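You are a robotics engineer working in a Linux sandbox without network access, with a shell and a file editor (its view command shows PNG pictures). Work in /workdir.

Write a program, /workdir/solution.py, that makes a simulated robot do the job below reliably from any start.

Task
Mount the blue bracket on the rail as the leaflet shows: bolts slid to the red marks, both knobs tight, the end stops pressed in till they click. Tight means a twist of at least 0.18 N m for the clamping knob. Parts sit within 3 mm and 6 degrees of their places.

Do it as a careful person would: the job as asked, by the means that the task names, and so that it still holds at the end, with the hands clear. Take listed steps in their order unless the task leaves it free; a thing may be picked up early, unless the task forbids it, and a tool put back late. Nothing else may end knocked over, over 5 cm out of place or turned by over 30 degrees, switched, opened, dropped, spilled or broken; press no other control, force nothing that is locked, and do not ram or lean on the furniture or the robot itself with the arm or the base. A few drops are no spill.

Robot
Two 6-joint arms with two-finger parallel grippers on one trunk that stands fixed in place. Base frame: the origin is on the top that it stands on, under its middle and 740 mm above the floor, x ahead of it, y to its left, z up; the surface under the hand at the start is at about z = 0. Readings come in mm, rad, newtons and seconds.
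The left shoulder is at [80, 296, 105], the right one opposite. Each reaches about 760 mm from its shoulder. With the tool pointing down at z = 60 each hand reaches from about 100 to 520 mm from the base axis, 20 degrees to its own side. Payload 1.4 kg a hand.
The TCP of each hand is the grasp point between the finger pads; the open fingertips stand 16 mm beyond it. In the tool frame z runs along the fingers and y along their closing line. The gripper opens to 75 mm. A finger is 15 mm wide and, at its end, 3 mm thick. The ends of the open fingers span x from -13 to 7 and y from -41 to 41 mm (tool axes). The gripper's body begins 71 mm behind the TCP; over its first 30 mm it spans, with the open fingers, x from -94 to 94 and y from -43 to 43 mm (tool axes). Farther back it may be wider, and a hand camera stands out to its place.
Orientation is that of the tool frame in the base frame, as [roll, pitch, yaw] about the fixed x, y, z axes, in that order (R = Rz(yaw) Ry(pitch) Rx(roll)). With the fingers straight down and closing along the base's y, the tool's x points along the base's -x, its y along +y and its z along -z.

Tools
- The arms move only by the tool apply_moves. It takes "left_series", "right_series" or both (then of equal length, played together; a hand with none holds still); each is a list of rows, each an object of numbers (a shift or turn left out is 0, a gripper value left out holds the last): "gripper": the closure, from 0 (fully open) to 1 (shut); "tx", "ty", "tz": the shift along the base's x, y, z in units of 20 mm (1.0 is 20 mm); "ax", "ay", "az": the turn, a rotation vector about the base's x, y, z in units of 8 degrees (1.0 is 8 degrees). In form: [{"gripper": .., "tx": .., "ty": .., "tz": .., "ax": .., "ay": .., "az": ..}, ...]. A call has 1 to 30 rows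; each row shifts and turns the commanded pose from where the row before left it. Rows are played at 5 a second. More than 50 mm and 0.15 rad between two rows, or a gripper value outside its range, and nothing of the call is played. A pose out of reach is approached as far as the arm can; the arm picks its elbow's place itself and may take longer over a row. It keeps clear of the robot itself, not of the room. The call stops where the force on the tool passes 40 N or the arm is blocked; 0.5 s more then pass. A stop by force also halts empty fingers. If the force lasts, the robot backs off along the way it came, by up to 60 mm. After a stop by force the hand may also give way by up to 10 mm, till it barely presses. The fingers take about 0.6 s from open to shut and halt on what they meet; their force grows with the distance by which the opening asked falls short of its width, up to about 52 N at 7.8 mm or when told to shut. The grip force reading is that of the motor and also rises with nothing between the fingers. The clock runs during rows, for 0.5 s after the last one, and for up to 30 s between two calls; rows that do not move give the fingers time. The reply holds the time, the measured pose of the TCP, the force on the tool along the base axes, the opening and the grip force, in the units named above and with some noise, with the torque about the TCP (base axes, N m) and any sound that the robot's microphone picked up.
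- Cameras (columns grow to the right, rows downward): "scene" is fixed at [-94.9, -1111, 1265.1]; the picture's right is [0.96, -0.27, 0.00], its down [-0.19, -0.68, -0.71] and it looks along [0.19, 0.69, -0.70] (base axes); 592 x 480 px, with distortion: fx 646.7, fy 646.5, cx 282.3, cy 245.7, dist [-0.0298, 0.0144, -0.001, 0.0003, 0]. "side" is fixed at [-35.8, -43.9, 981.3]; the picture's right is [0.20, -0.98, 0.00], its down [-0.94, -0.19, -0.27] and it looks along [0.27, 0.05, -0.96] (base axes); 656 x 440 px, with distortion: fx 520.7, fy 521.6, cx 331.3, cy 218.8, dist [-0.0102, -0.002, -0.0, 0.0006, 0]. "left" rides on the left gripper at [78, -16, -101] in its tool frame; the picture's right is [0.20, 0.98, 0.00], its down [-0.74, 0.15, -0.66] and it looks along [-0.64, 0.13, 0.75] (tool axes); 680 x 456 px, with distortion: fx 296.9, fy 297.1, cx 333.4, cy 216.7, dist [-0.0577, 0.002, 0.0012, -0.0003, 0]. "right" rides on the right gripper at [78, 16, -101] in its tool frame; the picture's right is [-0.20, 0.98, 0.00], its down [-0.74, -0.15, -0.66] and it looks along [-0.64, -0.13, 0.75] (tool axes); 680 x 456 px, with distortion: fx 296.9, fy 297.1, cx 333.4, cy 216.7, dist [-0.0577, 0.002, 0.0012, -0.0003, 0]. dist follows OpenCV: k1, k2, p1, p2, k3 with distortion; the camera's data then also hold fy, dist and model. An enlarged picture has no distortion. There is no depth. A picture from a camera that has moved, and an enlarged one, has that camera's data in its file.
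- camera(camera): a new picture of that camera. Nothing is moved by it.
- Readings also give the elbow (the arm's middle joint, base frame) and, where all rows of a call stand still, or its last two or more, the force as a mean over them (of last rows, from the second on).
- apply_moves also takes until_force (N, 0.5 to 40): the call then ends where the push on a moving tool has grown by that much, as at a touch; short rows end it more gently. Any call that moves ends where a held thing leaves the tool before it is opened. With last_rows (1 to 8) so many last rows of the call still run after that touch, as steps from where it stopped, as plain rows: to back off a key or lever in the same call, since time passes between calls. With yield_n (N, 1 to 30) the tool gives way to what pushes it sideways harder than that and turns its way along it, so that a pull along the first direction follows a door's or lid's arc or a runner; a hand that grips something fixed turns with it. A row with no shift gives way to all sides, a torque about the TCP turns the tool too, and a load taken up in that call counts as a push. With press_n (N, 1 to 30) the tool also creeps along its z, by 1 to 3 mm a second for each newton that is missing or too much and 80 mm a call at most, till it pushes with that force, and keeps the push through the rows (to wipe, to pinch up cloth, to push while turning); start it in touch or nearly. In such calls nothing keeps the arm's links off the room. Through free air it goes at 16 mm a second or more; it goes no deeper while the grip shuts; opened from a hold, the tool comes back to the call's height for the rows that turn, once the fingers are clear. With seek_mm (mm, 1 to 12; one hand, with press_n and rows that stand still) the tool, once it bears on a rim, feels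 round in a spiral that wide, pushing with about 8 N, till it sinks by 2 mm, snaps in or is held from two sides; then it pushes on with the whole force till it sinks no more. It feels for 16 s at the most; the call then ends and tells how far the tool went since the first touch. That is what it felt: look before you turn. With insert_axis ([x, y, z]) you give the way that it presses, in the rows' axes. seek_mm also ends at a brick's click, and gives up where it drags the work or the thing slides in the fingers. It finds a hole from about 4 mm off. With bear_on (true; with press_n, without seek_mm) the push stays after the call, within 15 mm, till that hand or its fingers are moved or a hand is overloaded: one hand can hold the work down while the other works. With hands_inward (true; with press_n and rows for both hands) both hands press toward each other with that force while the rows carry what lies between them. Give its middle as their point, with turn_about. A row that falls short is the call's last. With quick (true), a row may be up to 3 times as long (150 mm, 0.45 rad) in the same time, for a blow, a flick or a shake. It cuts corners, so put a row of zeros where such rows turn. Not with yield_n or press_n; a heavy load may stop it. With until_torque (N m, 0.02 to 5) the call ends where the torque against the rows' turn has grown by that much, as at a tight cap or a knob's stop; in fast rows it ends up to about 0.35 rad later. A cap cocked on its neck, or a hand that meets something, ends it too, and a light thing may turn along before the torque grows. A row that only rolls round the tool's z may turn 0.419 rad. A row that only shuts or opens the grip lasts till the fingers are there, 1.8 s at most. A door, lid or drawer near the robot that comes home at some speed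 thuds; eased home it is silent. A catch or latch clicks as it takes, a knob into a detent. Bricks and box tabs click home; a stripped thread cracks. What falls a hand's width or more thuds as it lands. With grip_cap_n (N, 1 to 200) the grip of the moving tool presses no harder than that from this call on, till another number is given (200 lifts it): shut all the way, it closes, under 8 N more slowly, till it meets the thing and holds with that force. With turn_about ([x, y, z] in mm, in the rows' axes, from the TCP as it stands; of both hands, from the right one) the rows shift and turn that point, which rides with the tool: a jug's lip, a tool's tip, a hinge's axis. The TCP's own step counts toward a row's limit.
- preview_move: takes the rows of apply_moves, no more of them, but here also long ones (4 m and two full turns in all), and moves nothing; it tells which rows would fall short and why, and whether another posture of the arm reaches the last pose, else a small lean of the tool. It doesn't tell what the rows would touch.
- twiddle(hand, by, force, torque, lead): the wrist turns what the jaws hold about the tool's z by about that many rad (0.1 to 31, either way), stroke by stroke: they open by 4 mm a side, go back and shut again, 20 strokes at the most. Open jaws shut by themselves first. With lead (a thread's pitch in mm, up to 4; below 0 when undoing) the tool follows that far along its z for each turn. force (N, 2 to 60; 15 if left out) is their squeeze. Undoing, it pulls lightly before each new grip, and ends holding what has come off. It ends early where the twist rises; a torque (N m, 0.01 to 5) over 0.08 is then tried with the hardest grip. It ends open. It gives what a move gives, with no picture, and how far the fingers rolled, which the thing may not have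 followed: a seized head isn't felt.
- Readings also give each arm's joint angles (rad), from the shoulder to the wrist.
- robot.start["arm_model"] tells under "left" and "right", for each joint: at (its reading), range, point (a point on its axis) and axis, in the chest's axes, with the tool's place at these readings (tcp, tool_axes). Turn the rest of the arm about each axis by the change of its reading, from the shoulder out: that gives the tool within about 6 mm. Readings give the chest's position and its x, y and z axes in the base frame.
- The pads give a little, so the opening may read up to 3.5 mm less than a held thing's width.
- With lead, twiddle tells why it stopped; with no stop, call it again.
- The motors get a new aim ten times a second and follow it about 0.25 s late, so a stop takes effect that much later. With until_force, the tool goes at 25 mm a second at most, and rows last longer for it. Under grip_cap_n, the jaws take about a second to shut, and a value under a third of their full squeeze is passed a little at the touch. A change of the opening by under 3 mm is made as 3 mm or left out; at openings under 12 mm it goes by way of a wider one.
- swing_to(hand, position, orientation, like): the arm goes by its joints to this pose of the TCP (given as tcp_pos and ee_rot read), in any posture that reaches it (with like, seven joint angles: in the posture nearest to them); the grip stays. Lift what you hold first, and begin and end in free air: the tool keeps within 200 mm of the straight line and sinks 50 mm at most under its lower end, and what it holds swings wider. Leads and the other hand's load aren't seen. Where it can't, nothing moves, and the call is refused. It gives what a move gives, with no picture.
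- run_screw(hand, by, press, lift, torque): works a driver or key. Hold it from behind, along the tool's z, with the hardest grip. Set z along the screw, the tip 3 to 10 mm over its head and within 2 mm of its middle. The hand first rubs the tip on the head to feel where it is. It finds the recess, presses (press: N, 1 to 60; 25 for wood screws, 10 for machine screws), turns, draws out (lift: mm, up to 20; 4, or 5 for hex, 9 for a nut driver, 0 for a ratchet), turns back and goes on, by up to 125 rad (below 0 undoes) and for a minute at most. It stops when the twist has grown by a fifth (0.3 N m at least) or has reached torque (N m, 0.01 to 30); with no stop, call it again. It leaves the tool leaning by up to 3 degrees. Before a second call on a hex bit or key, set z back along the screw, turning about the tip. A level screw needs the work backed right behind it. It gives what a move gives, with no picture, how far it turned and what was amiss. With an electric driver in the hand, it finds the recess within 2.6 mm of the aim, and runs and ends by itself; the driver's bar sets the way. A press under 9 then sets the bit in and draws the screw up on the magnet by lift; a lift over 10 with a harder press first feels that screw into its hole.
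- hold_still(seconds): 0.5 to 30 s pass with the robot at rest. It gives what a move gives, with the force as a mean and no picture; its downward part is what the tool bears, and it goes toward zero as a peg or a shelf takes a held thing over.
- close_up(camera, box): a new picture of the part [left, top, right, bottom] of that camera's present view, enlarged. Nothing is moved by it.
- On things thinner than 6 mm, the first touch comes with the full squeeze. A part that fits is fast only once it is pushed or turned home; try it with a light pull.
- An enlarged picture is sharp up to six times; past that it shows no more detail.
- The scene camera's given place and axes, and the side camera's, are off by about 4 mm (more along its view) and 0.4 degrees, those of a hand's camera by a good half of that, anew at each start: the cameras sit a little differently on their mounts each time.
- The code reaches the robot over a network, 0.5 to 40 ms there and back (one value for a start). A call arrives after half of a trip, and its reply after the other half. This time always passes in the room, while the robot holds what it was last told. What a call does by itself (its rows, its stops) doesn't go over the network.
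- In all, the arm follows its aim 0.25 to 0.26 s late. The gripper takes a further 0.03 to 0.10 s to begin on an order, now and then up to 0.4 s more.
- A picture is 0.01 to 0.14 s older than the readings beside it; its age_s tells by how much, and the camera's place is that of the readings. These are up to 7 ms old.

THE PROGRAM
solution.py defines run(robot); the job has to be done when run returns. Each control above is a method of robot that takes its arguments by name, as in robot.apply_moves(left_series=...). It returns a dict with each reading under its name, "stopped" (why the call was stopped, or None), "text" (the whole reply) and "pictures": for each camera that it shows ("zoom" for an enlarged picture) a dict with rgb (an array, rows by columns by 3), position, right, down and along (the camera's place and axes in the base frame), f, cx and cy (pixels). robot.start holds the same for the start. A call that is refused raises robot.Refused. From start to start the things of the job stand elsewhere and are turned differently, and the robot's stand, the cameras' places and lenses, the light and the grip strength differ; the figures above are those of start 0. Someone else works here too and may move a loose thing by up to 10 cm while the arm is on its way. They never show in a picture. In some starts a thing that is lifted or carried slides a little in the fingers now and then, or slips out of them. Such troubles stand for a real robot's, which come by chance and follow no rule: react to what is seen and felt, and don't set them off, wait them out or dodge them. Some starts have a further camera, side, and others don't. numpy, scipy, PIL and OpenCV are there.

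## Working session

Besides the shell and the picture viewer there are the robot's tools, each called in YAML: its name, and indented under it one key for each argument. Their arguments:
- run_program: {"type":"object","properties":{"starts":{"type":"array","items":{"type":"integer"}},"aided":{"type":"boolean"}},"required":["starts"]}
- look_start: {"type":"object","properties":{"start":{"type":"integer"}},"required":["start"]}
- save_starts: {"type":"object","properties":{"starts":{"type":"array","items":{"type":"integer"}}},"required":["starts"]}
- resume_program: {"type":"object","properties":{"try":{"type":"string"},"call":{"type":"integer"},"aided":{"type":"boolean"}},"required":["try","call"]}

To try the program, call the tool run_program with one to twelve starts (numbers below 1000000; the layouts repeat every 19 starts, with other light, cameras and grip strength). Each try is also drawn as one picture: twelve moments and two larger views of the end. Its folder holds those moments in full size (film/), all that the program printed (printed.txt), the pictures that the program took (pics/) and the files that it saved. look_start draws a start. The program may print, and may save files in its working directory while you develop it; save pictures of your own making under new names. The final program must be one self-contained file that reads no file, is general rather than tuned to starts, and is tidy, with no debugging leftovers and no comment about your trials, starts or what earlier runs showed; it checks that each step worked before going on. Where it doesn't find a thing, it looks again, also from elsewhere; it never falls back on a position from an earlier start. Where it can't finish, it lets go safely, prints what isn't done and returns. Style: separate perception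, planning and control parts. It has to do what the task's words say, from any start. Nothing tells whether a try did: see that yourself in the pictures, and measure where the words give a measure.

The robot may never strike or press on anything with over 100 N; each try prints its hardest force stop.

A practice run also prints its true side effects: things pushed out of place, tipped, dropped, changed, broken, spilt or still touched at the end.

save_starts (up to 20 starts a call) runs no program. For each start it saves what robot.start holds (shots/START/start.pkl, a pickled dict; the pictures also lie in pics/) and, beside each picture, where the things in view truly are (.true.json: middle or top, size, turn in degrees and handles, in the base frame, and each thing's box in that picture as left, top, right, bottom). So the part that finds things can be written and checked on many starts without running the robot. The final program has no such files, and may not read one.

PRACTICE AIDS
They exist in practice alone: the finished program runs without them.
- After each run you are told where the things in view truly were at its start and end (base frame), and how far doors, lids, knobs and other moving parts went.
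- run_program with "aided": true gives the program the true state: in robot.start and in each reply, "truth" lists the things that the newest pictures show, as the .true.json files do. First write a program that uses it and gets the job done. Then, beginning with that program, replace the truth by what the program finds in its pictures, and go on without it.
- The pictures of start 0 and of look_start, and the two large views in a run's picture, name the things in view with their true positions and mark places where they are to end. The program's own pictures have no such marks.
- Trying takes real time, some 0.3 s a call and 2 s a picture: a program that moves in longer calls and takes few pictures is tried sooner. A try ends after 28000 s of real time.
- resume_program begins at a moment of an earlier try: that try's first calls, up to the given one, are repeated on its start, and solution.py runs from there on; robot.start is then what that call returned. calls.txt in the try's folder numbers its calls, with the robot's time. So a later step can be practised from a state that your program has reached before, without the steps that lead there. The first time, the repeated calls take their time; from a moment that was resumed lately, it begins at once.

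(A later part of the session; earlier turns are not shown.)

```bash
cd /workdir && cat src/a_geometry.py src/b_shapes.py
```

```text
"""Mount the blue bracket on the slotted rail as the leaflet shows.

Lengths are in mm, angles in rad, poses are 4x4 matrices in the base frame.
The file has five parts: geometry, perception, planning, control and the job.
"""
import copy
import itertools
from dataclasses import dataclass
from functools import lru_cache

import cv2
import numpy as np
from scipy.optimize import least_squares
from scipy.spatial import ConvexHull
from scipy.spatial.transform import Rotation
from scipy.special import expit

# =============================================================================
# GEOMETRY: poses, solids and the shapes of the things
# =============================================================================

X, Y, Z = np.eye(3)
DEG = np.pi / 180
SIDES = (-1, 1)


def length(v):
    return np.linalg.norm(v, axis=-1)


def unit(v):
    return v / np.maximum(length(v), 1e-12)[..., None]


def rotation(vector):
    """The matrix of a rotation vector, or of each in an array of them."""
    vector = np.asarray(vector, float)
    angle = length(vector)[..., None, None]
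    K = np.cross(np.eye(3), unit(vector)[..., None, :])
    return np.eye(3) + np.sin(angle) * K + (1 - np.cos(angle)) * K @ K


def pose(R=np.eye(3), p=np.zeros(3)):
    T = np.zeros(np.broadcast_shapes(np.shape(R)[:-2], np.shape(p)[:-1]) + (4, 4))
    T[..., :3, :3], T[..., :3, 3], T[..., 3, 3] = R, p, 1
    return T


def shift(x=0.0, y=0.0, z=0.0):
    return pose(p=(x, y, z))


def turn(axis, angle, about=np.zeros(3)):
    R = rotation(np.asarray(angle)[..., None] * axis)
    return pose(R, about - R @ about)


def inverse(T):
    R = np.swapaxes(T[..., :3, :3], -1, -2)
    return pose(R, -(R @ T[..., :3, 3:])[..., 0])


def transform(T, points):
    points = np.asarray(points, float)
    origin = T[..., :3, 3] if points.ndim == 1 else T[..., None, :3, 3]
    return points @ np.swapaxes(T[..., :3, :3], -1, -2) + origin


def moved(T, vector):
    return pose(T[..., :3, :3], T[..., :3, 3] + vector)


def nudged(T, twist):
    """T shifted by twist[:3] and turned about its own origin by twist[3:], in outer axes."""
    return pose(rotation(twist[..., 3:]) @ T[:3, :3], T[:3, 3] + twist[..., :3])


def difference(A, B):
    """The twist that nudges B onto A."""
    turned = Rotation.from_matrix(A[..., :3, :3] @ np.swapaxes(B[..., :3, :3], -1, -2)).as_rotvec()
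    return np.concatenate([A[..., :3, 3] - B[..., :3, 3], turned], -1)


def flattened(T):
    """The pose put upright on the table."""
    return shift(*T[:2, 3]) @ turn(Z, heading(T[:3, 0]))


def heading(v):
    return np.arctan2(v[..., 1], v[..., 0])


def wrapped(angle, period=2 * np.pi):
    return (angle + period / 2) % period - period / 2


def angle_between(a, b):
    return np.arccos(np.clip((unit(a) * unit(b)).sum(-1), -1, 1))


def angle_about(axis, a, b):
    """The turn about a unit axis that takes direction a nearest to direction b."""
    return np.arctan2(np.cross(a, b) @ axis, (a * b).sum(-1) - (a @ axis) * (b @ axis))


def aligning(a, b):
    """The smallest rotation that takes direction a to direction b."""
    return rotation(unit(np.cross(a, b)) * angle_between(a, b))


def grid(*values):
    return np.array(list(itertools.product(*values)), float)


def rounded_box(x, y, z, radius):
    """A box whose edges are bevelled, as a stand-in for rounded ones."""
    inner = [np.array(sorted(side)) + (radius, -radius) for side in (x, y, z)]
    return np.vstack([grid(*[side if i == k else inner[i] for i, side in enumerate((x, y, z))])
                      for k in range(3)])


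def rings(profile, angles):
    """Points at these angles about z, for each (radius, z) of the profile."""
    return np.array([(r * np.cos(a), r * np.sin(a), z) for r, z in profile for a in angles])


def lathe(profile, sides=24):
    grow = 2 / (1 + np.cos(np.pi / sides))
    return rings([(grow * r, z) for r, z in profile], np.arange(sides) * 2 * np.pi / sides)


def prism(outline, heights):
    return np.array([(x, y, z) for z in heights for x, y in outline], float)


class Solid:
    """A convex solid of one colour: its planes and its edges."""

    def __init__(self, corners, colour=None):
        self.corners, self.colour = np.asarray(corners, float), colour
        hull = ConvexHull(self.corners)
        normals = hull.equations[:, :3]
        face = np.argmax(normals @ normals.T > 1 - 1e-7, axis=1)
        self.planes = hull.equations[np.unique(face)]
        edges = [(*np.delete(hull.simplices[i], k), i, j)
                 for i in range(len(face)) for k, j in enumerate(hull.neighbors[i])
                 if i < j and face[i] != face[j]]
        a, b, i, j = np.array(edges).T
        self.edges = self.corners[np.c_[a, b]]
        self.edge_normals = normals[np.c_[i, j]]

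    def span(self, origin, rays):
        """Where unit rays from one point enter and leave the solid, and its normals there."""
        slope = rays @ self.planes[:, :3].T
        slope[slope == 0] = 1e-12
        t = -(self.planes[:, :3] @ origin + self.planes[:, 3]) / slope
        t_in, t_out = np.where(slope < 0, t, -np.inf), np.where(slope > 0, t, np.inf)
        return t_in.max(1), t_out.min(1), self.planes[t_in.argmax(1), :3], self.planes[t_out.argmin(1), :3]


class Shape:
    """A rigid thing: a union of convex solids less some convex holes."""

    def __init__(self, solids, holes=()):
        self.solids, self.holes = list(solids), list(holes)
        both = self.solids + self.holes
        self.edges = np.vstack([s.edges for s in both])
        self.edge_normals = np.vstack([s.edge_normals for s in both])
        self.edge_of_hole = np.concatenate([np.full(len(s.edges), s in self.holes) for s in both])
        self.corners = np.vstack([s.corners for s in self.solids])
        self.low, self.high = self.corners.min(0), self.corners.max(0)
        self.centre = (self.low + self.high) / 2
        self.radius = length(self.corners - self.centre).max()

    def cast(self, origin, rays):
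        """For unit rays from one point: distance, surface normal and colour of the first hit."""
        n = len(rays)
        depth, normal, colour = np.full(n, np.inf), np.zeros((n, 3)), np.zeros(n, int)
        to_centre = self.centre - origin
        near = np.flatnonzero(to_centre @ to_centre - (rays @ to_centre) ** 2 < self.radius ** 2)
        if not len(near):
            return depth, normal, colour
        holes = [hole.span(origin, rays[near]) for hole in self.holes]
        for solid in self.solids:
            t_in, t_out, facing, _ = solid.span(origin, rays[near])
            for hole_in, hole_out, _, hole_normal in holes:
                inside = (hole_in <= t_in) & (t_in < hole_out)
                t_in = np.where(inside, hole_out, t_in)
                facing = np.where(inside[:, None], -hole_normal, facing)
            hit = (t_in < t_out) & (t_in > 0) & (t_in < depth[near])
            where = near[hit]
            depth[where], normal[where], colour[where] = t_in[hit], facing[hit], solid.colour
        return depth, normal, colour

    def distance(self, points):
        """A lower bound of the points' distances from the shape; negative inside."""
        return np.min([(points @ s.planes[:, :3].T + s.planes[:, 3]).max(1) for s in self.solids], 0)


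UNKNOWN, DARK, METAL, BLUE, RED, GOLD, BROWN, WOOD = range(8)

# The rail's frame: origin under the middle of its base, x along the slot, the stripe towards -y.
SLOT_END, SLOT_FLOOR, SLOT_ROOF, RAIL_TOP = 90.0, 41.4, 49.75, 54.0
MARK, STOP_PLACE, LANDING = 38.0, 78.0, 104.0
BOARD_TOP, STAND_TOP = 12.0, 21.0
BOLT_HEAD, BOLT_LENGTH, PLATE, WASHER_HEIGHT, KNOB_HEIGHT, TAB = 7.0, 32.0, 4.5, 4.0, 24.0, 7.0
FULL_OPENING = 75.0


def make_rail():
    solids = [Solid(rounded_box((-124.8, 124.8), (-42.2, 42.2), (0, 14.3), 1.6), DARK),
              Solid(grid((-110, 110), (-39, -28.8), (13, 14.35)), GOLD)]
    solids += [Solid(grid((s * SLOT_END, s * 115.7), (-22.3, 22.3), (13, SLOT_FLOOR)), DARK) for s in SIDES]
    solids += [Solid(grid((-SLOT_END, SLOT_END), (-22.4, 22.4), (13, SLOT_FLOOR)), METAL)]
    for s in SIDES:
        lip = [(e * x, s * y) for e in SIDES for x, y in ((SLOT_END, 22.4), (SLOT_END, 7.5), (86, 5.5))]
        solids += [Solid(grid((-SLOT_END, SLOT_END), (s * 14.3, s * 22.4), (SLOT_FLOOR - 1, 50)), METAL),
                   Solid(prism(lip, (SLOT_ROOF, RAIL_TOP)), METAL)]
    solids += [Solid(grid((s * MARK - 2, s * MARK + 2), (-22.45, -7.5), (53, RAIL_TOP + 0.05)), RED) for s in SIDES]
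    return Shape(solids)


def make_bolt():
    return Shape([Solid(grid((-6.45, 6.45), (-11.9, 11.9), (0, BOLT_HEAD - 0.3)), METAL),
                  Solid(lathe([(5, BOLT_HEAD - 1), (5, BOLT_LENGTH - 2), (3.6, BOLT_LENGTH)]), METAL)])


def make_bracket():
    wall = [(s * x, y, z) for s in SIDES for x, z in ((58, 0), (58, 8), (18, 46)) for y in (26.5, 31.6)]
    corner = rings([(3.7, 0)], np.linspace(0, np.pi / 2, 4))[:, :2] + (5.3, 2.2)
    hole = np.vstack([corner * signs for signs in grid(SIDES, SIDES)])
    return Shape([Solid(grid((-58, 58), (-20, 31.6), (0, PLATE)), BLUE), Solid(wall, BLUE)],
                 [Solid(prism(hole + (s * MARK, 0), (-0.01, PLATE + 0.01))) for s in SIDES])


def make_washer():
    return Shape([Solid(lathe([(12, 0), (12, WASHER_HEIGHT)], 32), GOLD)],
                 [Solid(lathe([(5.2, -0.01), (5.2, WASHER_HEIGHT + 0.01)]))])


def make_knob():
    """A hub under a star of twelve lobes, which is made of two hexagons."""
    lobes = grid(np.arange(6) * 60 * DEG, (-0.03, 0.03)).sum(1)
    profile = [(9.6, 8.5), (16, 11.7), (16, KNOB_HEIGHT - 0.3)]
    return Shape([Solid(lathe([(9.6, 0), (9.6, 9.5)]), DARK)]
                 + [Solid(rings(profile, lobes + phase * DEG), DARK) for phase in (15, 45)],
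                 [Solid(lathe([(5.35, -0.01), (5.35, KNOB_HEIGHT)]))])


def make_stop():
    """The origin is under the block, where it bears on the rail; the tab hangs below."""
    tab = np.vstack([grid((-6, 6), (-5.1, 5.1), (1, -4.8)), grid((-6, 6), (-3.9, 3.9), (-TAB,))])
    return Shape([Solid(tab, RED), Solid(rounded_box((-7, 7), (-16, 16), (0, 15), 0.95), RED)])


def make_board(half_length, half_width):
    return Shape([Solid(grid((-half_length, half_length), (-half_width, half_width), (0, BOARD_TOP)), BROWN)])


def make_leaflet():
    """The leaning sheet with its stand; x runs along its lower edge, y away from its face."""
    return Shape([Solid([(x, y, z) for x in (-210, 210) for y, z in ((0, 0), (153, 265), (193, 0))], METAL)])


def make_leaflet_foot():
    """How the leaflet's lower edge looks: paper with bare wood before and beside it."""
    return Shape([Solid(grid((-240, 240), (-30, 40), (-1, 0)), WOOD),
                  Solid([(x, y, z) for x in (-210, 210) for y, z in ((0, 0), (25, 43), (27, 0))], METAL)])


def make_post():
    pole = np.vstack([lathe([(22, 0)], 12) + end for end in ((0, 0, 60), (-150, 0, 520))])
    return Shape([Solid(lathe([(46, 0), (46, 36)], 12), METAL), Solid(lathe([(32, 0), (32, 78)], 12), DARK),
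                  Solid(pole, DARK)])


# A finger in the tool frame, cut by cut: z, its span in x, its inner and outer face in y.
FINGER_CUTS = np.array([
    (16, -1.8, 2.2, 0, 1.6), (14.5, -6.8, 6.2, 0, 2.6), (-2.3, -20.5, 5.4, 0, 5.8),
    (-20, -35, 7.4, 1.1, 9), (-35, -47, 8.5, 1.9, 15), (-48, -61.5, 8.1, 2.6, 20.4),
    (-57, -91, 7, 3, 25), (-70, -91, 7, 2.5, 22)])
FINGERTIP = 16.0


@lru_cache(maxsize=32)
def make_fingers(opening, first=0, last=len(FINGER_CUTS) - 1):
    solids = []
    for s in SIDES:
        cuts = [grid((x0, x1), s * (opening / 2 + np.array([y0, y1])), (z,))
                for z, x0, x1, y0, y1 in FINGER_CUTS[first:last + 1]]
        solids += [Solid(np.vstack(pair), DARK) for pair in zip(cuts, cuts[1:])]
    return Shape(solids)


PALM = Shape([Solid(grid((-94, 12), (-48, 48), (-62, -95)), DARK)])


@dataclass(eq=False)
class Kind:
    name: str
    shape: Shape
    colour: int
    folds: int = 1             # how many turns about z leave it the same
    rests: tuple = ((X, 0),)   # the ways it lies on a flat top, as an axis and degrees of tilt
    heights: tuple = (0.0,)    # of what it may lie on
    count: int = 1

    def alike(self):
        """The turns that leave it the same."""
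        return turn(Z, np.arange(self.folds) * 2 * np.pi / self.folds)

    def resting(self, rest, yaw, place):
        """Its pose when it lies in that way with its middle over a point of a top."""
        T = turn(Z, yaw) @ turn(rest[0], rest[1] * DEG)
        centre, lowest = transform(T, self.shape.centre), transform(T, self.shape.corners)[:, 2].min()
        return moved(T, np.asarray(place) - (centre[0], centre[1], lowest))


LEVELS = (0.0, BOARD_TOP)
RAIL = Kind("rail", make_rail(), DARK)
BOLT = Kind("bolt", make_bolt(), METAL, 2, ((X, 0), (Y, 93.7), (X, 106.7)), LEVELS, 2)
BRACKET = Kind("bracket", make_bracket(), BLUE, 1, ((X, 0), (X, -90), (X, 134.7)), LEVELS)
WASHER = Kind("washer", make_washer(), GOLD, 24, ((X, 0),), LEVELS + (STAND_TOP,), 2)
KNOB = Kind("knob", make_knob(), DARK, 12, ((X, 0), (X, 90), (X, 64), (X, 180)), LEVELS, 2)
STOP = Kind("end stop", make_stop(), RED, 2, ((X, 0), (Y, 90), (X, 90), (X, 31), (X, 180)), (0.0, 13.0), 2)
PARTS = (BOLT, BRACKET, WASHER, KNOB, STOP)
BOARDS = (Kind("bolt board", make_board(100, 60), BROWN, 2), Kind("bracket board", make_board(105, 65), BROWN, 2))
LEAFLET = Kind("leaflet", make_leaflet(), METAL)
LEAFLET_FOOT = Kind("leaflet's foot", make_leaflet_foot(), METAL)
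POST = Kind("post", make_post(), DARK)
FOOT = Kind("arm's foot", Shape([Solid(lathe([(62, 0), (62, 190)], 10), DARK),
                                 Solid(grid((-48, 48), (-110, 110), (0, 8)), DARK)]), DARK)
STANDS = {WASHER: Kind("washer stand", Shape([Solid(lathe([(8, -9), (8, 0), (3, 3)], 8), BROWN)]), BROWN),
          STOP: Kind("stop holder", Shape([Solid(grid((-8, 8), (-13, 13), (-8, 0)), BROWN)]), BROWN)}


@dataclass(eq=False)
class Thing:
    kind: Kind
    pose: np.ndarray

    @property
    def body(self):
        return self.kind.shape, self.pose

    @property
    def centre(self):
        return transform(self.pose, self.kind.shape.centre)
```

```bash
cd /workdir && cat src/c_perception.py
```

```text
# =============================================================================
# PERCEPTION: colours, coarse search and exact fits of known shapes in pictures
# =============================================================================

CREASE = np.cos(50 * DEG)


def chroma(image):
    """Warmth runs from blue over grey to wood; hue from gold over wood and brown to red."""
    red, green, blue = np.moveaxis(np.log(image + np.float32(8)), -1, 0)
    return red - blue, red - 2 * green + blue


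def wood_chroma(picture):
    """The table's warmth and hue, from a picture whose upper half shows mostly the table."""
    warmth, hue = chroma(picture["rgb"][:len(picture["rgb"]) // 2])
    wooden = warmth > 0.7 * np.percentile(warmth, 75)
    return float(np.median(warmth[wooden])), float(np.median(hue[wooden]))


def colour_evidence(image, wood):
    """For each colour, how likely each pixel is to show it."""
    warmth, hue = chroma(image)
    hue, level = hue - wood[1], image.max(2)
    maps = np.full((WOOD + 1, *level.shape), 0.5, np.float32)
    maps[RED] = expit((hue - 0.45) / 0.05) * expit((warmth - 0.2) / 0.05)
    maps[GOLD] = expit((-hue - 0.25) / 0.04) * expit((warmth - 0.2) / 0.05)
    maps[BLUE] = expit((-warmth - 0.25) / 0.05)
    grey = expit((0.55 * wood[0] - warmth) / 0.04) * (1 - maps[BLUE])
    maps[DARK] = grey * (0.4 + 0.6 * expit((110 - level) / 12))
    maps[METAL] = grey * expit((level - 75) / 10)
    wooden = np.clip(1 - grey - maps[RED] - maps[GOLD] - maps[BLUE], 0, 1)
    maps[BROWN] = wooden * expit((hue - 0.09) / 0.025)
    maps[WOOD] = wooden
    return maps


def stated_pose(picture):
    axes = np.array([picture["right"], picture["down"], picture["along"]], float).T
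    return pose(Rotation.from_matrix(axes).as_matrix(), picture["position"])


def sample(image, pixels, outside=None):
    pixels = pixels.astype(np.float32)
    border = cv2.BORDER_REPLICATE if outside is None else cv2.BORDER_CONSTANT
    return cv2.remap(image, pixels[..., 0], pixels[..., 1], cv2.INTER_LINEAR, borderMode=border,
                     borderValue=outside or 0)


class Lens:
    """A camera's place and its projection."""

    def __init__(self, picture, camera_pose):
        self.pose, self.focal = camera_pose, float(picture["f"])
        self.middle = np.array([picture["cx"], picture["cy"]], float)
        self.size = np.array(picture["rgb"].shape[1::-1])

    @property
    def eye(self):
        return self.pose[:3, 3]

    def project(self, points):
        local = transform(inverse(self.pose), points)
        return local[..., :2] / np.maximum(local[..., 2:], 1) * self.focal + self.middle

    def rays(self, pixels):
        return unit(np.c_[(pixels - self.middle) / self.focal, np.ones(len(pixels))]) @ self.pose[:3, :3].T

    def on_level(self, pixels, height):
        rays = self.rays(pixels)
        return self.eye + rays * ((height - self.eye[2]) / np.minimum(rays[:, 2:], -1e-3))

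    def shows(self, points, margin=4):
        pixels = self.project(points)
        ahead = (points - self.eye) @ self.pose[:3, 2] > 10
        return ahead & (pixels > margin).all(-1) & (pixels < self.size - margin).all(-1)


class View(Lens):
    """A picture without distortion, with its colours and the bodies of the hand that took it."""

    def __init__(self, picture, camera_pose, wood, hand):
        super().__init__(picture, camera_pose)
        rgb, self.hand = np.ascontiguousarray(picture["rgb"]), hand
        if picture.get("dist") is not None:
            old, new = (np.array([[self.focal, 0, self.middle[0]], [0, fy, self.middle[1]], [0, 0, 1]])
                        for fy in (picture.get("fy", self.focal), self.focal))
            rgb = cv2.undistort(rgb, old, np.array(picture["dist"], float), None, new)
        self.image = cv2.GaussianBlur(rgb.astype(np.float32), (0, 0), 0.7)
        self.colours = colour_evidence(self.image, wood)

    def silhouette(self, bodies):
        """The colour that these bodies give each pixel; later solids cover earlier ones."""
        canvas = np.zeros(self.size[::-1], np.uint8)
        for shape, T in bodies:
            for solid in shape.solids:
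                corners = self.ahead(transform(T, solid.edges))
                if len(corners):
                    paint(canvas, self.project(corners), solid.colour)
        return canvas

    def ahead(self, edges):
        """The ends of the parts of these edges that lie before the camera."""
        depth = (edges - self.eye) @ self.pose[:3, 2] - 20
        cut = depth.prod(1) < 0
        share = depth[cut, :1] / (depth[cut, :1] - depth[cut, 1:])
        return np.vstack([edges[depth >= 0], edges[cut, 0] + share * (edges[cut, 1] - edges[cut, 0])])

    def hidden(self, others, margin=2):
        covered = self.silhouette([*others, *self.hand]) > 0
        return cv2.dilate(covered.astype(np.uint8), np.ones((2 * margin + 1,) * 2)) > 0


def paint(canvas, pixels, value):
    hull = cv2.convexHull(np.int32(np.clip(pixels, -100000, 100000) * 16))
    cv2.fillConvexPoly(canvas, hull, int(value), shift=4)


def cast(bodies, eye, rays):
    """The first hit of each ray: distance, normal, colour and the number of the body."""
    n = len(rays)
    depth, normal, colour, owner = np.full(n, np.inf), np.zeros((n, 3)), np.zeros(n, int), np.full(n, -1)
    for k, (shape, T) in enumerate(bodies):
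        d, facing, c = shape.cast(transform(inverse(T), eye), rays @ T[:3, :3])
        first = d < depth
        depth[first], normal[first], colour[first], owner[first] = d[first], facing[first] @ T[:3, :3].T, c[first], k
    return depth, normal, colour, owner


class Outline:
    """Points on the visible edges of a shape, and the picture's edges within reach of each."""

    def __init__(self, shape, T, view, others, reach, spacing=4):
        self.view = view
        points, across = self.spread(shape, T, spacing)
        placed = transform(T, points)
        pixels, distance = view.project(placed), length(placed - view.eye)
        beside = view.rays(np.r_[pixels - 0.4 * across, pixels + 0.4 * across])
        depth, normal, colour, owner = (a.reshape(2, len(points), *a.shape[1:])
                                        for a in cast([(shape, T), *others, *view.hand], view.eye, beside))
        slack, own = 0.3 + 2.4 * distance / view.focal, owner == 0
        on_shape = (own & (abs(depth - distance) < slack)).any(0) | (own[0] != own[1])
        depth = np.minimum(depth, 1e6)
        marked = ((colour[0] != colour[1]) | ((normal[0] * normal[1]).sum(1) < CREASE)
                  | (abs(depth[0] - depth[1]) > 2 * slack + 1))
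        use = on_shape & marked & (depth.min(0) > distance - slack)
        self.points, self.pixels, self.across = points[use], pixels[use], across[use]
        self.offsets, self.weights = np.zeros((2, 0, 1))
        if use.any():
            self.match(np.where(own | (colour[0] == colour[1]), colour, UNKNOWN)[:, use], reach)

    def spread(self, shape, T, spacing):
        """Evenly spaced points on contours and creases, and the direction across each in the picture."""
        eye = transform(inverse(T), self.view.eye)
        facing = np.einsum("ekj,ej->ek", shape.edge_normals, eye - shape.edges[:, 0]) > 0
        crease = (shape.edge_normals[:, 0] * shape.edge_normals[:, 1]).sum(1) < CREASE
        contour = (facing[:, 0] != facing[:, 1]) & ~shape.edge_of_hole
        edges = shape.edges[contour | crease & (facing.any(1) | shape.edge_of_hole)]
        ends = self.view.project(transform(T, edges))
        run = ends[:, 1] - ends[:, 0]
        total = np.r_[0, np.cumsum(np.minimum(length(run), 1200))]
        at = np.arange(spacing / 2, total[-1], spacing)
        k = np.searchsorted(total, at) - 1
        share = (at - total[k]) / (total[k + 1] - total[k])
        points = edges[k, 0] + share[:, None] * (edges[k, 1] - edges[k, 0])
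        shown = self.view.shows(transform(T, points))
        return points[shown], (unit(run[k])[:, ::-1] * (-1, 1))[shown]

    def match(self, colours, reach):
        """Weigh the edges across each point by their contrast and by the colours on their sides."""
        steps = np.arange(-reach - 2, reach + 3)
        line = self.pixels[:, None] + steps[:, None] * self.across[:, None]
        along = 1.5 * self.across[:, None, ::-1] * (1, -1)
        profile = sum(sample(self.view.image, line + k * along) for k in (-1, 0, 1)) / 3
        slope = length(profile[:, 2:] - profile[:, :-2]) / 2
        before, here, after = slope[:, :-2], slope[:, 1:-1], slope[:, 2:]
        peak = (here >= before) & (here > after)
        self.offsets = steps[2:-2] + peak * 0.5 * (before - after) / np.minimum(before - 2 * here + after, -1e-6)
        contrast = (here / (length(profile[:, 2:-2]) + 60)) ** 2
        column, row = np.moveaxis(np.clip(np.rint(line), 0, self.view.size - 1).astype(int), -1, 0)
        evidence = self.view.colours[colours[..., None], row, column]
        rise = evidence[..., 4:] - evidence[..., :-4]
        fitting = np.where((colours[0] == colours[1])[:, None], 0.7, np.clip(0.45 + rise[1] - rise[0], 0.1, 1))
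        self.weights = peak * fitting * contrast / (contrast + 0.05 ** 2)

    def pull(self, T, pivot, blur):
        """Per point: how far the nearby edges lie, how well they show, and its motion per twist."""
        placed, view = transform(T, self.points), self.view
        gaps = self.offsets - ((view.project(placed) - self.pixels) * self.across).sum(1)[:, None]
        near = self.weights * np.exp(-0.5 * (gaps / blur) ** 2)
        total = near.sum(1)
        local = transform(inverse(view.pose), placed)
        gain = np.c_[self.across, -(self.across * local[:, :2]).sum(1) / local[:, 2]] * view.focal / local[:, 2:]
        gain = gain @ view.pose[:3, :3].T
        return ((near * gaps).sum(1) / np.maximum(total, 1e-9), total / (total + 0.15) * np.sqrt(near.max(1)),
                np.c_[gain, np.cross(placed - pivot, gain)])


@dataclass
class Sighting:
    pose: np.ndarray
    support: float        # the share of its outline that lies on edges of the picture
    strain: float         # how far it is from where it was expected, in squared spreads
    colouring: float = 0  # how much better its colour fits inside it than around it

    @property
    def score(self):
        return self.support + 0.4 * self.colouring - 0.005 * min(self.strain, 16)


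def fit(shape, T, views, others, spread, frame=None, reaches=(12, 6, 3)):
    """Move a shape from T until its edges lie on the pictures' edges.

    The six spreads say how far it may be off, along and about the axes of the frame.
    """
    start = frame = pose(p=transform(T, shape.centre)) if frame is None else frame
    in_frame, axes = inverse(frame) @ T, np.kron(np.eye(2), frame[:3, :3])
    stiffness = axes @ np.diag(np.asarray(spread, float) ** -2) @ axes.T
    for reach in reaches:
        outlines = [Outline(shape, frame @ in_frame, view, others, reach) for view in views]
        if sum(len(outline.points) for outline in outlines) < 12:
            return Sighting(T, 0.0, 0.0)
        for blur in np.array([0.5, 0.5, 0.4, 0.4, 0.3, 0.3]) * reach:
            gap, weight, motion = map(np.concatenate,
                                      zip(*[o.pull(frame @ in_frame, frame[:3, 3], blur) for o in outlines]))
            weighted = motion.T * weight / (6 * blur ** 2)
            frame = nudged(frame, np.linalg.solve(weighted @ motion + stiffness,
                                                  weighted @ gap + stiffness @ difference(start, frame)))
    off = difference(start, frame)
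    return Sighting(frame @ in_frame, float(weight.mean()), float(off @ stiffness @ off))


def colouring(kind, T, view, hidden):
    """The evidence for a thing's colours inside its silhouette, less that just around it."""
    painted = view.silhouette([(kind.shape, T)])
    band = max(3, int(3 * view.focal / length(T[:3, 3] - view.eye)))
    around = cv2.dilate(painted, np.ones((2 * band + 1,) * 2)) > 0
    inside, around = (painted > 0) & ~hidden, around & (painted == 0) & ~hidden
    if inside.sum() < 20:
        return 0.0
    own = view.colours[(painted[inside], *np.nonzero(inside))].mean()
    return float(own - (view.colours[kind.colour][around].mean() if around.any() else 0))


def coarse_poses(kind, views, hidden, seed, radius, rests):
    """Match silhouettes of all rests and yaws on a level plane; the best come first.

    The seed is a point of the top that the thing lies on, within the radius of its middle.
    """
    shape, eye = kind.shape, views[0].eye
    step, level = shape.radius / 30, seed[2] + (shape.centre[2] - shape.low[2])
    half, reach = 45, int(radius / step) + 1
    ticks = np.arange(-half - reach, half + reach + 1) * step
    plane = np.dstack([*np.meshgrid(ticks + seed[0], ticks + seed[1]), np.full((len(ticks),) * 2, level)])
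    pixels = [view.project(plane) for view in views]
    seen = sum(sample((~h).astype(np.float32), p, 0) for h, p in zip(hidden, pixels))
    maps = {colour: sum(sample((view.colours[colour] - 0.4) * ~h, p, 0) for view, h, p in zip(views, hidden, pixels))
            / np.maximum(seen, 1) for colour in {solid.colour for solid in shape.solids}}
    found = []
    for rest in rests:
        span = 2 * np.pi / (kind.folds if rest[1] % 180 == 0 else 1)
        for yaw in np.arange(0, span - 1e-6, min(10 * DEG, 7 / shape.radius)):
            T, template = kind.resting(rest, yaw, seed), np.zeros((2 * half + 1,) * 2, np.uint8)
            for solid in shape.solids:
                rays = transform(T, solid.corners) - eye
                shadow = eye + rays * (level - eye[2]) / np.minimum(rays[:, 2:], -1)
                paint(template, (shadow - seed)[:, :2] / step + half, solid.colour)
            match = sum(cv2.matchTemplate(evidence, np.float32(template == colour), cv2.TM_CCORR)
                        for colour, evidence in maps.items())
            _, best, _, at = cv2.minMaxLoc(match)
            if best > 0:
                found.append((best, moved(T, np.r_[(np.array(at) - reach) * step, 0])))
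    return [T for _, T in sorted(found, key=lambda pair: -pair[0])]


def pose_gap(kind, A, B):
    """How far the corners of a thing are apart between two poses, its symmetry aside."""
    corners = kind.shape.corners
    return length(transform(A @ kind.alike(), corners) - transform(B, corners)).max(1).min()


def nearest_alike(kind, T, like):
    """Of the poses that look the same as T, the one turned most like another."""
    alike = T @ kind.alike()
    return alike[(alike[:, :3, :3] * like[:3, :3]).sum((1, 2)).argmax()]


def locate(kind, views, others, seed, radius, spread, tries=5, reach=2.5):
    """The best sighting of a thing that lies in any of its ways within a radius of the seed."""
    hidden = [view.hidden(others) for view in views]
    tried, best = [], Sighting(np.eye(4), 0.0, 0.0)
    for T in coarse_poses(kind, views, hidden, seed, radius, kind.rests):
        new_rest = all(abs(T[2, 2] - B[2, 2]) > 1e-3 for B in tried)
        if new_rest or len(tried) < tries and all(pose_gap(kind, T, B) > kind.shape.radius / 12 for B in tried):
            tried.append(T)
            found = sight(kind, T, views, others, spread, reach=reach, hidden=hidden[0])
            best = max(best, found, key=lambda s: s.score)
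    return best


def settled(kind, found, view, others):
    """The sighting with the part put square on the nearest top, unless it is seen to lean."""
    T, centre = found.pose, transform(found.pose, kind.shape.centre)
    ups = np.vstack([kind.alike()[:, :3, :3] @ turn(axis, tilt * DEG)[2, :3] for axis, tilt in kind.rests])
    up = ups[(ups @ T[2, :3]).argmax()]
    T = pose(aligning(T[:3, :3] @ up, Z) @ T[:3, :3])
    T = moved(T, centre - transform(T, kind.shape.centre))
    rise = min(np.array(kind.heights) - transform(T, kind.shape.corners)[:, 2].min(), key=abs)
    if abs(rise) > 7 or angle_between(up, found.pose[2, :3]) > 15 * DEG:
        return found
    ray = centre - view.eye
    square = sight(kind, moved(T, ray * rise / ray[2]), [view], others, (3, 3, 1.2, 0.008, 0.008, 0.1), reach=1)
    return square if square.support > found.support - 0.05 and square.strain < 25 else found


def sight(kind, T, views, others, spread, frame=None, reach=2.5, hidden=None):
    """Fit a thing whose edges lie within a reach (in mm) of those at T, and judge the fit."""
    view = views[0]
    scale = view.focal / length(transform(T, kind.shape.centre) - view.eye)
    finest = max(3, 0.8 * scale)
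    widest = max(1.5 * finest, reach * scale)
    reaches = np.rint(np.geomspace(widest, finest, 2 + int(np.log2(widest / finest)))).astype(int)
    found = fit(kind.shape, T, views, others, spread, frame, reaches)
    found.colouring = colouring(kind, found.pose, view, view.hidden(others) if hidden is None else hidden)
    return found


def patches(kind, view, hidden, level, least=0.1):
    """The places on a level plane of patches that have a thing's colour and about its size."""
    mask = ((view.colours[kind.colour] > 0.5) & ~hidden).astype(np.uint8)
    mask = cv2.morphologyEx(mask, cv2.MORPH_CLOSE, np.ones((3, 3)))
    _, _, stats, middles = cv2.connectedComponentsWithStats(mask)
    if len(stats) < 2:
        return np.zeros((0, 3))
    places = view.on_level(middles[1:], level)
    depth = (places - view.eye) @ view.pose[:3, 2]
    full = np.prod(np.sort(kind.shape.high - kind.shape.low)[1:])
    share = stats[1:, cv2.CC_STAT_AREA] * (depth / view.focal) ** 2 / full
    order = np.argsort(abs(np.log(share / 0.7)))
    return places[order][((share > least) & (share < 3))[order]]
```

```bash
cd /workdir && cat src/d_planning.py
```

```text
# =============================================================================
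# PLANNING: kinematics, clearance, viewpoints, paths, grasps and transfers
# =============================================================================

DOWN = turn(Y, np.pi)          # the tool pointing down, its camera towards the robot
PAD = np.array([-1.0, 0, 0])   # the middle of the fingertips in the tool's x
JOINT_MARGIN = 0.07
RAISE = 40.0                   # how far the hand comes down to a thing and goes up from it
SPARE_OPENING = 12.0
CELL = 10.0
CELLS = np.dstack(np.meshgrid(np.arange(0, 560, CELL), np.arange(-660, 660, CELL), [0.0], indexing="ij"))


class Chain:
    """An arm's kinematics: a turning base, three parallel joints, then wrist yaw and roll."""

    def __init__(self, start, side):
        model = start["arm_model"][side]
        used = [k for k, axis in enumerate(model["axis"]) if any(axis)]
        chest = pose(np.array(start["chest axes"], float).T, start["chest position"])
        self.at, self.limits = np.array(model["at"])[used], np.array(model["range"])[used]
        self.points = transform(chest, np.array(model["point"])[used])
        self.axes = unit(np.array(model["axis"])[used] @ chest[:3, :3].T)
        self.home = chest @ pose(Rotation.from_matrix(np.array(model["tool_axes"]).T).as_matrix(), model["tcp"])
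        self.wrist = self.points[5] + self.axes[5] * ((self.points[4] - self.points[5]) @ self.axes[5])

    def corrected(self, stand, flange):
        """This chain with its stand and its tool moved a little."""
        chain = copy.copy(self)
        chain.points, chain.wrist = transform(stand, self.points), transform(stand, self.wrist)
        chain.axes, chain.home = self.axes @ stand[:3, :3].T, stand @ self.home @ flange
        return chain

    def forward(self, q, joints=6):
        """The tool's pose; for fewer joints, the motion that these give to the rest of the arm."""
        T = np.eye(4)
        for k in range(joints):
            T = T @ turn(self.axes[k], q[..., k] - self.at[k], self.points[k])
        return T @ self.home if joints == 6 else T

    def inverse(self, T):
        """The joint angles with the elbow up; NaN where the pose is too far."""
        (up, pitch, _, _, yaw, roll), (base, shoulder, elbow, hinge, _, _) = self.axes, self.points
        motion = T @ inverse(self.home)
        swing = angle_about(up, self.wrist - base, transform(motion, self.wrist) - base)
        motion = turn(up, -swing, base) @ motion
        R = motion[..., :3, :3]
        aside = (np.arcsin(np.clip(R @ roll @ pitch, -1, 1)) - np.arcsin(roll @ pitch)) * np.sign(
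            np.cross(yaw, roll) @ pitch)
        dip = angle_about(pitch, roll, R @ roll)
        rolled = angle_about(roll, pitch, (turn(yaw, -aside) @ turn(pitch, -dip))[..., :3, :3] @ R @ pitch)
        span = transform(motion, self.wrist) - transform(turn(pitch, dip), self.wrist - hinge) - shoulder
        upper, fore = elbow - shoulder, hinge - elbow
        cosine = (length(span) ** 2 - upper @ upper - fore @ fore) / (2 * length(upper) * length(fore))
        bend = np.arccos(np.where(abs(cosine) < 1, cosine, np.nan)) - angle_about(pitch, upper, fore)
        lean = angle_about(pitch, upper + transform(turn(pitch, bend), fore), span)
        return wrapped(self.at + np.stack([swing, lean, bend, dip - lean - bend, aside, rolled], -1))


def finger_points():
    """Points over the surface of the finger on the +y side, densest at the tip."""
    points = []
    for z in (16, 14.5, 11, 7, 3, -2.3, -8, -14, -20, -28, -35, -42, -48, -57, -70):
        x0, x1, y0, y1 = (np.interp(-z, -FINGER_CUTS[:, 0], FINGER_CUTS[:, k]) for k in range(1, 5))
        points.append(grid(np.linspace(x0, x1, 2 + int((x1 - x0) / (6 + (16 - z) / 5))), (y0, y1), (z,)))
    return np.vstack(points)


FINGER_POINTS = finger_points()
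HAND_BALLS = np.vstack([
    grid(np.linspace(-88, 2, 6), (-37, 0, 37), (-79,), (8,)),
    [(-44, 0, -110, 34), (-44, 0, -140, 34), (-44, 0, -170, 48), (10, 0, -122, 12), (45, 0, -118, 18)]])


def room(points, radii, bodies, far=40.0):
    """The least gap between a set of balls and the table or any of the bodies."""
    gaps = np.minimum(points[..., 2], far + radii)
    for shape, T in bodies:
        corners = transform(T, shape.corners)
        near = points[..., 2] < corners[:, 2].max() + far + radii
        local = transform(inverse(T), points[near])
        reach = far + np.broadcast_to(radii, near.shape)[near, None]
        inside = ((local > shape.low - reach) & (local < shape.high + reach)).all(1)
        near[near] = inside
        gaps[near] = np.minimum(gaps[near], shape.distance(local[inside]))
    return (gaps - radii).min(-1)


class ArmModel:
    """What the planner knows of an arm.

    The robot reads and commands poses by the nominal chain. The planner works with the
    calibrated chain and with true joint angles, which are the readings plus offsets.
    """

    def __init__(self, chain, mount):
        self.nominal, self.chain, self.mount, self.offsets = chain, chain, mount, np.zeros(6)

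    @property
    def base(self):
        return self.chain.points[0] * (1, 1, 0)

    def leeway(self, q):
        """How far the joints are from their ends; negative or NaN when out of reach."""
        low, high = self.chain.limits.T + self.offsets
        return np.minimum(np.minimum(q - low, high - q).min(-1), q[..., 2] - 0.3) - JOINT_MARGIN

    def clearance(self, q, opening, bodies, floor=-50.0, load=None):
        """The least gap between the arm and the bodies; the fingertips may come close to the floor."""
        tool = self.chain.forward(q)
        half = np.broadcast_to(opening, q.shape[:-1])[..., None, None] / 2
        fingers = np.concatenate([(FINGER_POINTS + half * Y) * (1, s, 1) for s in SIDES], -2)
        allowance = 0.03 * (FINGERTIP - np.tile(FINGER_POINTS[:, 2], 2))
        fingers = transform(tool, fingers)
        tips = allowance < 0.3
        fingers[..., tips, 2] = np.maximum(fingers[..., tips, 2], np.asarray(floor)[..., None] + 5)
        balls = np.vstack([HAND_BALLS, np.r_[self.mount[:3, 3] - 12 * self.mount[:3, 2], 18]])
        if load is not None:
            balls = np.vstack([balls, np.c_[load, np.zeros(len(load))]])
        forearm = np.linspace(self.chain.points[2], self.chain.points[3], 5)[2:]
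        points = [fingers, transform(tool, balls[:, :3]), transform(self.chain.forward(q, 3), forearm)]
        return room(np.concatenate(points, -2), np.r_[allowance, balls[:, 3] + 3, np.full(3, 50)], bodies)

    def effort(self, tools, opening, bodies, floor=-50.0, least=1.0):
        """A cost for each tool pose: high near joint ends and obstacles, infinite where it can't be taken."""
        q = self.chain.inverse(tools)
        leeway, cost = self.leeway(q), np.full(tools.shape[:-2], np.inf)
        ok = leeway > 0
        if ok.any():
            opening, floor = (np.broadcast_to(a, ok.shape)[ok] for a in (opening, floor))
            gap = self.clearance(q[ok], opening, bodies, floor)
            cost[ok] = np.where(gap > least, 8 / (1 + np.maximum(gap, 0)) + 0.1 / (0.05 + leeway[ok]), np.inf)
        return cost

    def post_as_read(self):
        """The robot keeps clear of its post by its readings, so the post seems to stand there too."""
        tool = moved(turn(Z, heading(-self.base)) @ DOWN, (110, 0, 75))
        return POST.shape, tool @ inverse(self.nominal.forward(self.chain.inverse(tool) - self.offsets))

    def ready(self, bearing):
        """A raised, drawn-in posture that faces the given way."""
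        q = np.r_[0, -0.15, 1.55, 1.35, np.pi / 2, 0]
        swing = wrapped(bearing - heading(self.chain.wrist - self.base)) * self.chain.axes[0, 2]
        return q + np.r_[self.chain.at[0] + swing, np.zeros(5)]

    def line(self, A, B, step):
        """Joint angles along the straight way of the tool from A to B."""
        twist = difference(B, A)
        rows = int(max(length(twist[:3]), 150 * length(twist[3:])) / step) + 1
        return self.chain.inverse(nudged(A, np.linspace(0, 1, rows + 1)[1:, None] * twist))

    def path(self, start, goal, opening, bodies, load=None):
        """The corners of a clear way between two postures, or None."""
        far = length((self.chain.forward(start) - self.chain.forward(goal))[:3, 3]) > 50

        def lifts(q):
            drawn_in = np.r_[q[0], self.ready(0)[1:5], q[5]]
            raised = [q - (0, angle, 0, 0, 0, 0) for angle in (0, 0.12, 0.3)]
            return [r for r in raised if not far or self.chain.forward(r)[2, 3] > 100] + [drawn_in]

        wanted = min(15, self.clearance(np.array([start, goal]), opening, bodies, load=load).min() - 1)
        ways = [np.array([start, a, b, goal]) for a in lifts(start) for b in lifts(goal)]
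        for way in sorted(ways, key=lambda way: length(np.diff(way, axis=0)).sum()):
            dense = np.vstack([np.linspace(a, b, 2 + int(abs(b - a).max() / 0.03)) for a, b in zip(way, way[1:])])
            if self.clearance(dense, opening, bodies, load=load).min() >= wanted:
                return way
        return None

    def viewpoints(self, target, distance, opening, bodies, screens, near, least):
        """Postures, best first, from which the camera sees a point clear of the fingers."""
        yaw, pitch, roll = grid(np.arange(0, 360, 15), (-15, 0, 15, 30), (-25, 0, 25)).T * DEG
        tools = turn(Z, yaw) @ DOWN @ turn(Y, pitch) @ turn(X, roll)
        ray = unit(np.array([0, 0, 85]) - self.mount[:3, 3])
        tools = moved(tools, target - transform(tools, self.mount[:3, 3] + distance * ray))
        q, slant = self.chain.inverse(tools), angle_between(tools[:, :3, :3] @ ray, -Z)
        cost = self.effort(tools, opening, bodies, least=least) + 4 * slant ** 2 + 0.5 * length(q - near)
        for k in np.argsort(cost)[:np.isfinite(cost).sum()]:
            eye = transform(tools[k], self.mount[:3, 3])
            if cast(screens, eye, unit(target - eye)[None])[0][0] > distance - 25:
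                yield q[k]


def far_apart(postures, start, count):
    """Some of the postures that differ as much as can be, in a short order from the start."""
    chosen, way = [start], [start]
    for _ in range(min(count, len(postures))):
        gaps = length((postures[:, None] - chosen) * (1.5, 2, 2, 2, 2, 0.6)).min(1)
        chosen.append(postures[gaps.argmax()])
    del chosen[0]
    while chosen:
        way.append(chosen.pop(length(np.array(chosen) - way[-1]).argmin()))
    return way[1:]


class Scene:
    """What is known of the table: the rail, the parts on it, loose parts and everything else."""

    def __init__(self, arms):
        self.fixed = [Thing(POST, np.eye(4))] + [Thing(FOOT, pose(p=arm.base)) for arm in arms]
        self.leaflet = self.rail = None
        self.boards, self.loose = [], []
        self.bare = np.zeros(CELLS.shape[:2], bool)
        self.mounted = {}   # (kind, end): pose in the rail's frame

    def on_rail(self, rail=None, skip=()):
        rail = self.rail if rail is None else rail
        return [(kind.shape, rail @ T) for (kind, end), T in self.mounted.items() if (kind, end) not in skip]

    def standing(self, skip=()):
        """Every body on the table; `skip` names loose things, boards or (kind, end) pairs to leave out."""
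        things = self.fixed + self.boards + self.loose + ([self.leaflet] if self.leaflet else [])
        rail = [] if self.rail is None else [(RAIL.shape, self.rail)] + self.on_rail(skip=skip)
        return [thing.body for thing in things if thing not in skip] + rail

    def obstacles(self, arm, skip=()):
        """Until the leaflet has been seen, the far side of the table counts as taken."""
        unseen = [] if self.leaflet else [(LEAFLET.shape, shift(390, y) @ turn(Z, -np.pi / 2)) for y in (-200, 200)]
        return self.standing(skip) + unseen + [arm.post_as_read()]

    def level(self, place, margin=0.0):
        """The height of the top under a place, with the boards taken wider by a margin."""
        point = np.r_[place[:2], BOARD_TOP / 2]
        inside = [(abs(transform(inverse(board.pose), point))[:2] < board.kind.shape.high[:2] + margin).all()
                  for board in self.boards]
        return BOARD_TOP if any(inside) else 0.0


class Grasps:
    """The ways to take a part, its symmetry aside, as tool poses in the part's frame."""

    STEP = 7.5

    def __init__(self, *families):
        """Each family: the point pinched, turns about z, width, depth past that point, greatest lean."""
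        rows = [(point, yaw, width, depth, lean) for point, yaws, width, depth, most in families
                for yaw in yaws for lean in np.arange(-most, most + 1, self.STEP)]
        points, yaws, self.widths, self.depths, leans = (np.array(column, float) for column in zip(*rows))
        pads = PAD + (FINGERTIP - self.depths)[:, None] * Z
        self.tools = pose(p=points) @ turn(Z, yaws * DEG) @ turn(Y, leans * DEG) @ DOWN @ pose(p=-pads)
        alike = (yaws[:, None] == yaws) & (self.widths[:, None] == self.widths)
        self.lean_gap = np.where(alike, abs(leans[:, None] - leans), np.inf)


GRASPS = {
    BOLT: Grasps(((0, 0, 25.5), range(0, 180, 30), 10, 6, 90)),
    BRACKET: Grasps(((0, 29, 32), (0, 180), 5, 9, 15)),
    WASHER: Grasps(((0, 0, 2), (0,), 24, 4, 0)),
    KNOB: Grasps(((0, 0, 18), (0,), 31, 5.5, 180)),
    STOP: Grasps(((0, 0, 8), (0,), 32, 5, 180), ((0, 0, 8), (90,), 14, 5, 180))}


def place_of(kind, end):
    """Where a part belongs, in the rail's frame."""
    if kind is BRACKET:
        return shift(z=RAIL_TOP)
    if kind is STOP:
        return shift(end * STOP_PLACE, 0, RAIL_TOP)
    height = {BOLT: SLOT_FLOOR, WASHER: RAIL_TOP + PLATE, KNOB: RAIL_TOP + PLATE + WASHER_HEIGHT}[kind]
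    return shift(end * MARK, 0, height)


def route_of(kind, end):
    """Poses, in the rail's frame, that a part passes on the way to its place."""
    place = place_of(kind, end)
    if kind is BOLT:
        return np.array([shift(end * x, 0, SLOT_FLOOR + z) for x, z in
                         ((LANDING, 30), (LANDING, 0), (SLOT_END, 0), (65, 0), (MARK, 0), (MARK, 30))])
    return pose(p=np.outer((40, 20, 4.5 if kind is WASHER else 0), Z)) @ place


def route_costs(arm, kind, route, grasps, widths, bodies):
    """For each symmetric turn of the part and each grasp: the cost of taking it along a route."""
    tools = route[:, None, None] @ kind.alike()[:, None] @ grasps
    lean = angle_between(tools[0, ..., :3, 2], -Z)
    cost, ok = np.full(lean.shape, np.inf), lean < 24 * DEG
    openings = np.broadcast_to(widths, ok.shape)[ok] + 8
    efforts = arm.effort(tools[:, ok], openings, bodies, least=0.0)
    cost[ok] = efforts.max(0) + 25 * lean[ok] ** 2
    return cost


def pick_costs(arm, kind, T, floor, bodies):
    """For each grasp of a part that lies on a floor: the cost and the tool's pose."""
    grasps = GRASPS[kind]
    tools = T @ kind.alike()[:, None] @ grasps.tools
    lean, skew = angle_between(tools[..., :3, 2], -Z), abs(tools[..., 2, 1])
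    corners = FINGER_POINTS[FINGER_POINTS[:, 2] > 10]
    lowest = transform(tools, corners * (1, 0, 1))[..., 2].min(-1) - skew * (grasps.widths + SPARE_OPENING) / 2
    back = np.maximum(floor + 0.6 - lowest, 0) / np.maximum(np.cos(lean), 0.1)
    tools = tools @ pose(p=-back[..., None] * Z)
    ok = (lean < 54 * DEG) & (skew < 0.3) & (grasps.depths - back > 1.2)
    cost = np.where(ok, 2 * lean ** 2 + 25 * skew ** 2 + 0.3 * back, np.inf)
    for lift, spare, share in ((0, SPARE_OPENING, 1), (RAISE, SPARE_OPENING, 0.3), (15, SPARE_OPENING, 0), (0, 0, 0)):
        ok = np.isfinite(cost)
        openings = np.broadcast_to(grasps.widths, ok.shape)[ok] + spare
        effort = arm.effort(moved(tools[ok], lift * Z), openings, bodies, floor)
        cost[ok] += np.where(np.isfinite(effort), share * np.minimum(effort, 99), np.inf)
    best, each = cost.argmin(0), np.arange(cost.shape[1])
    return cost[best, each], tools[best, each]


@dataclass
class Transfer:
    arm: ArmModel
    grasp: np.ndarray      # the tool's pose in the part's frame
    width: float
    cost: float
    end: int = 0           # the end of the rail that the part goes to
    relay: np.ndarray = None   # or the tool's pose where it is set down to be taken anew


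def free_spots(scene, arms, part, count=2):
    """Roomy places of bare table for a part: some for each arm, some that both reach."""
    spots = CELLS[scene.bare] + 5 * Z
    bodies = scene.obstacles(arms[0], [part])
    gap = np.min([shape.distance(transform(inverse(T), spots)) for shape, T in bodies], 0)
    unseen = cv2.distanceTransform(np.pad(scene.bare, 1).astype(np.uint8), cv2.DIST_L2, 3)[1:-1, 1:-1]
    gap = np.minimum(gap, CELL * unseen[scene.bare] + 15) - part.kind.shape.radius
    strain = [np.maximum(abs(length(spots - arm.base) - 300) - 50, 0) for arm in arms]
    chosen = []
    for awkward in (*strain, np.max(strain, 0)):
        worth = np.where(gap > 8, np.minimum(gap, 70) - 0.4 * awkward - 0.03 * length(spots - part.centre), -np.inf)
        for _ in range(count):
            for spot in chosen:
                worth[length(spots - spot) < 70] = -np.inf
            if len(spots) and np.isfinite(worth.max()):
                chosen.append(spots[worth.argmax()] * (1, 1, 0))
    return chosen


def plan_transfer(scene, arms, part, ends, biases=()):
    """The next move of a part: straight to the rail if it can go there, else to a better pose.

    `biases` pairs earlier transfers with an extra cost for grasps like theirs.
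    """
    kind, grasps = part.kind, GRASPS[part.kind]
    bodies = [scene.obstacles(arm, [part]) for arm in arms]
    floor = BOARD_TOP * (transform(part.pose, kind.shape.corners)[:, 2].min() > BOARD_TOP - 5)
    pick, tools = map(np.array, zip(*[pick_costs(arm, kind, part.pose, floor, b) for arm, b in zip(arms, bodies)]))
    for earlier, extra in biases:
        a = arms.index(earlier.arm)
        turned = np.trace((part.pose @ earlier.grasp)[:3, :3].T @ tools[a, :, :3, :3], axis1=-2, axis2=-1)
        pick[a] += extra * (turned > (2.9 if extra > 0 else 2.99))
    goal = np.array([[route_costs(arm, kind, scene.rail @ route_of(kind, end), grasps.tools, grasps.widths, b).min(0)
                      for arm, b in zip(arms, bodies)] for end in ends])
    total, onward = pick + goal.min(0), None
    if not total.min() < 12 and np.isfinite(pick).any():
        onward, relays = relay_costs(scene, arms, part, bodies, goal.min(0))
        total = pick + np.minimum(goal.min(0), onward)
    a, g = np.unravel_index(total.argmin(), total.shape)
    if not np.isfinite(total[a, g]):
        return None
    transfer = Transfer(arms[a], inverse(part.pose) @ tools[a, g], grasps.widths[g], total[a, g])
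    if onward is not None and onward[a, g] < goal[:, a, g].min():
        transfer.relay = relays[a, g]
    else:
        transfer.end = ends[goal[:, a, g].argmin()]
    return transfer


def relay_costs(scene, arms, part, bodies, goal):
    """For each arm and grasp: the cost to the rail by way of the table, and where to set the part down.

    A part may be set down a little tilted, since it settles by itself.
    """
    kind, grasps = part.kind, GRASPS[part.kind]
    rests = kind.rests[:2] if kind is not BRACKET else kind.rests[:1]
    states = [kind.resting(rest, yaw, spot) for spot in free_spots(scene, arms, part) for rest in rests
              for yaw in np.arange(0, 360 / (1 if rest[1] else kind.folds), 30) * DEG]
    if not states:
        return np.full(goal.shape, np.inf), None
    found = [[pick_costs(arm, kind, T, 0.0, b) for T in states] for arm, b in zip(arms, bodies)]
    pick, tools = (np.array([[pair[k] for pair in row] for row in found]) for k in (0, 1))
    tilted = np.where(grasps.lean_gap <= 2 * grasps.STEP, (grasps.lean_gap / 6) ** 2, np.inf)
    like = np.array([[(row + tilted).argmin(1) for row in rows] for rows in pick])
    put = np.take_along_axis(pick, like, 2) + tilted[np.arange(len(tilted)), like] + 5
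    onward = np.full(goal.shape, np.inf)
    for _ in range(4):
        remaining = (pick + np.minimum(goal, onward)[:, None]).min((0, 2))
        via = put + remaining[:, None]
        onward = via.min(1)
    arm, grasp = np.indices(goal.shape)
    state = via.argmin(1)
    return onward, tools[arm, state, like[arm, state, grasp]]
```

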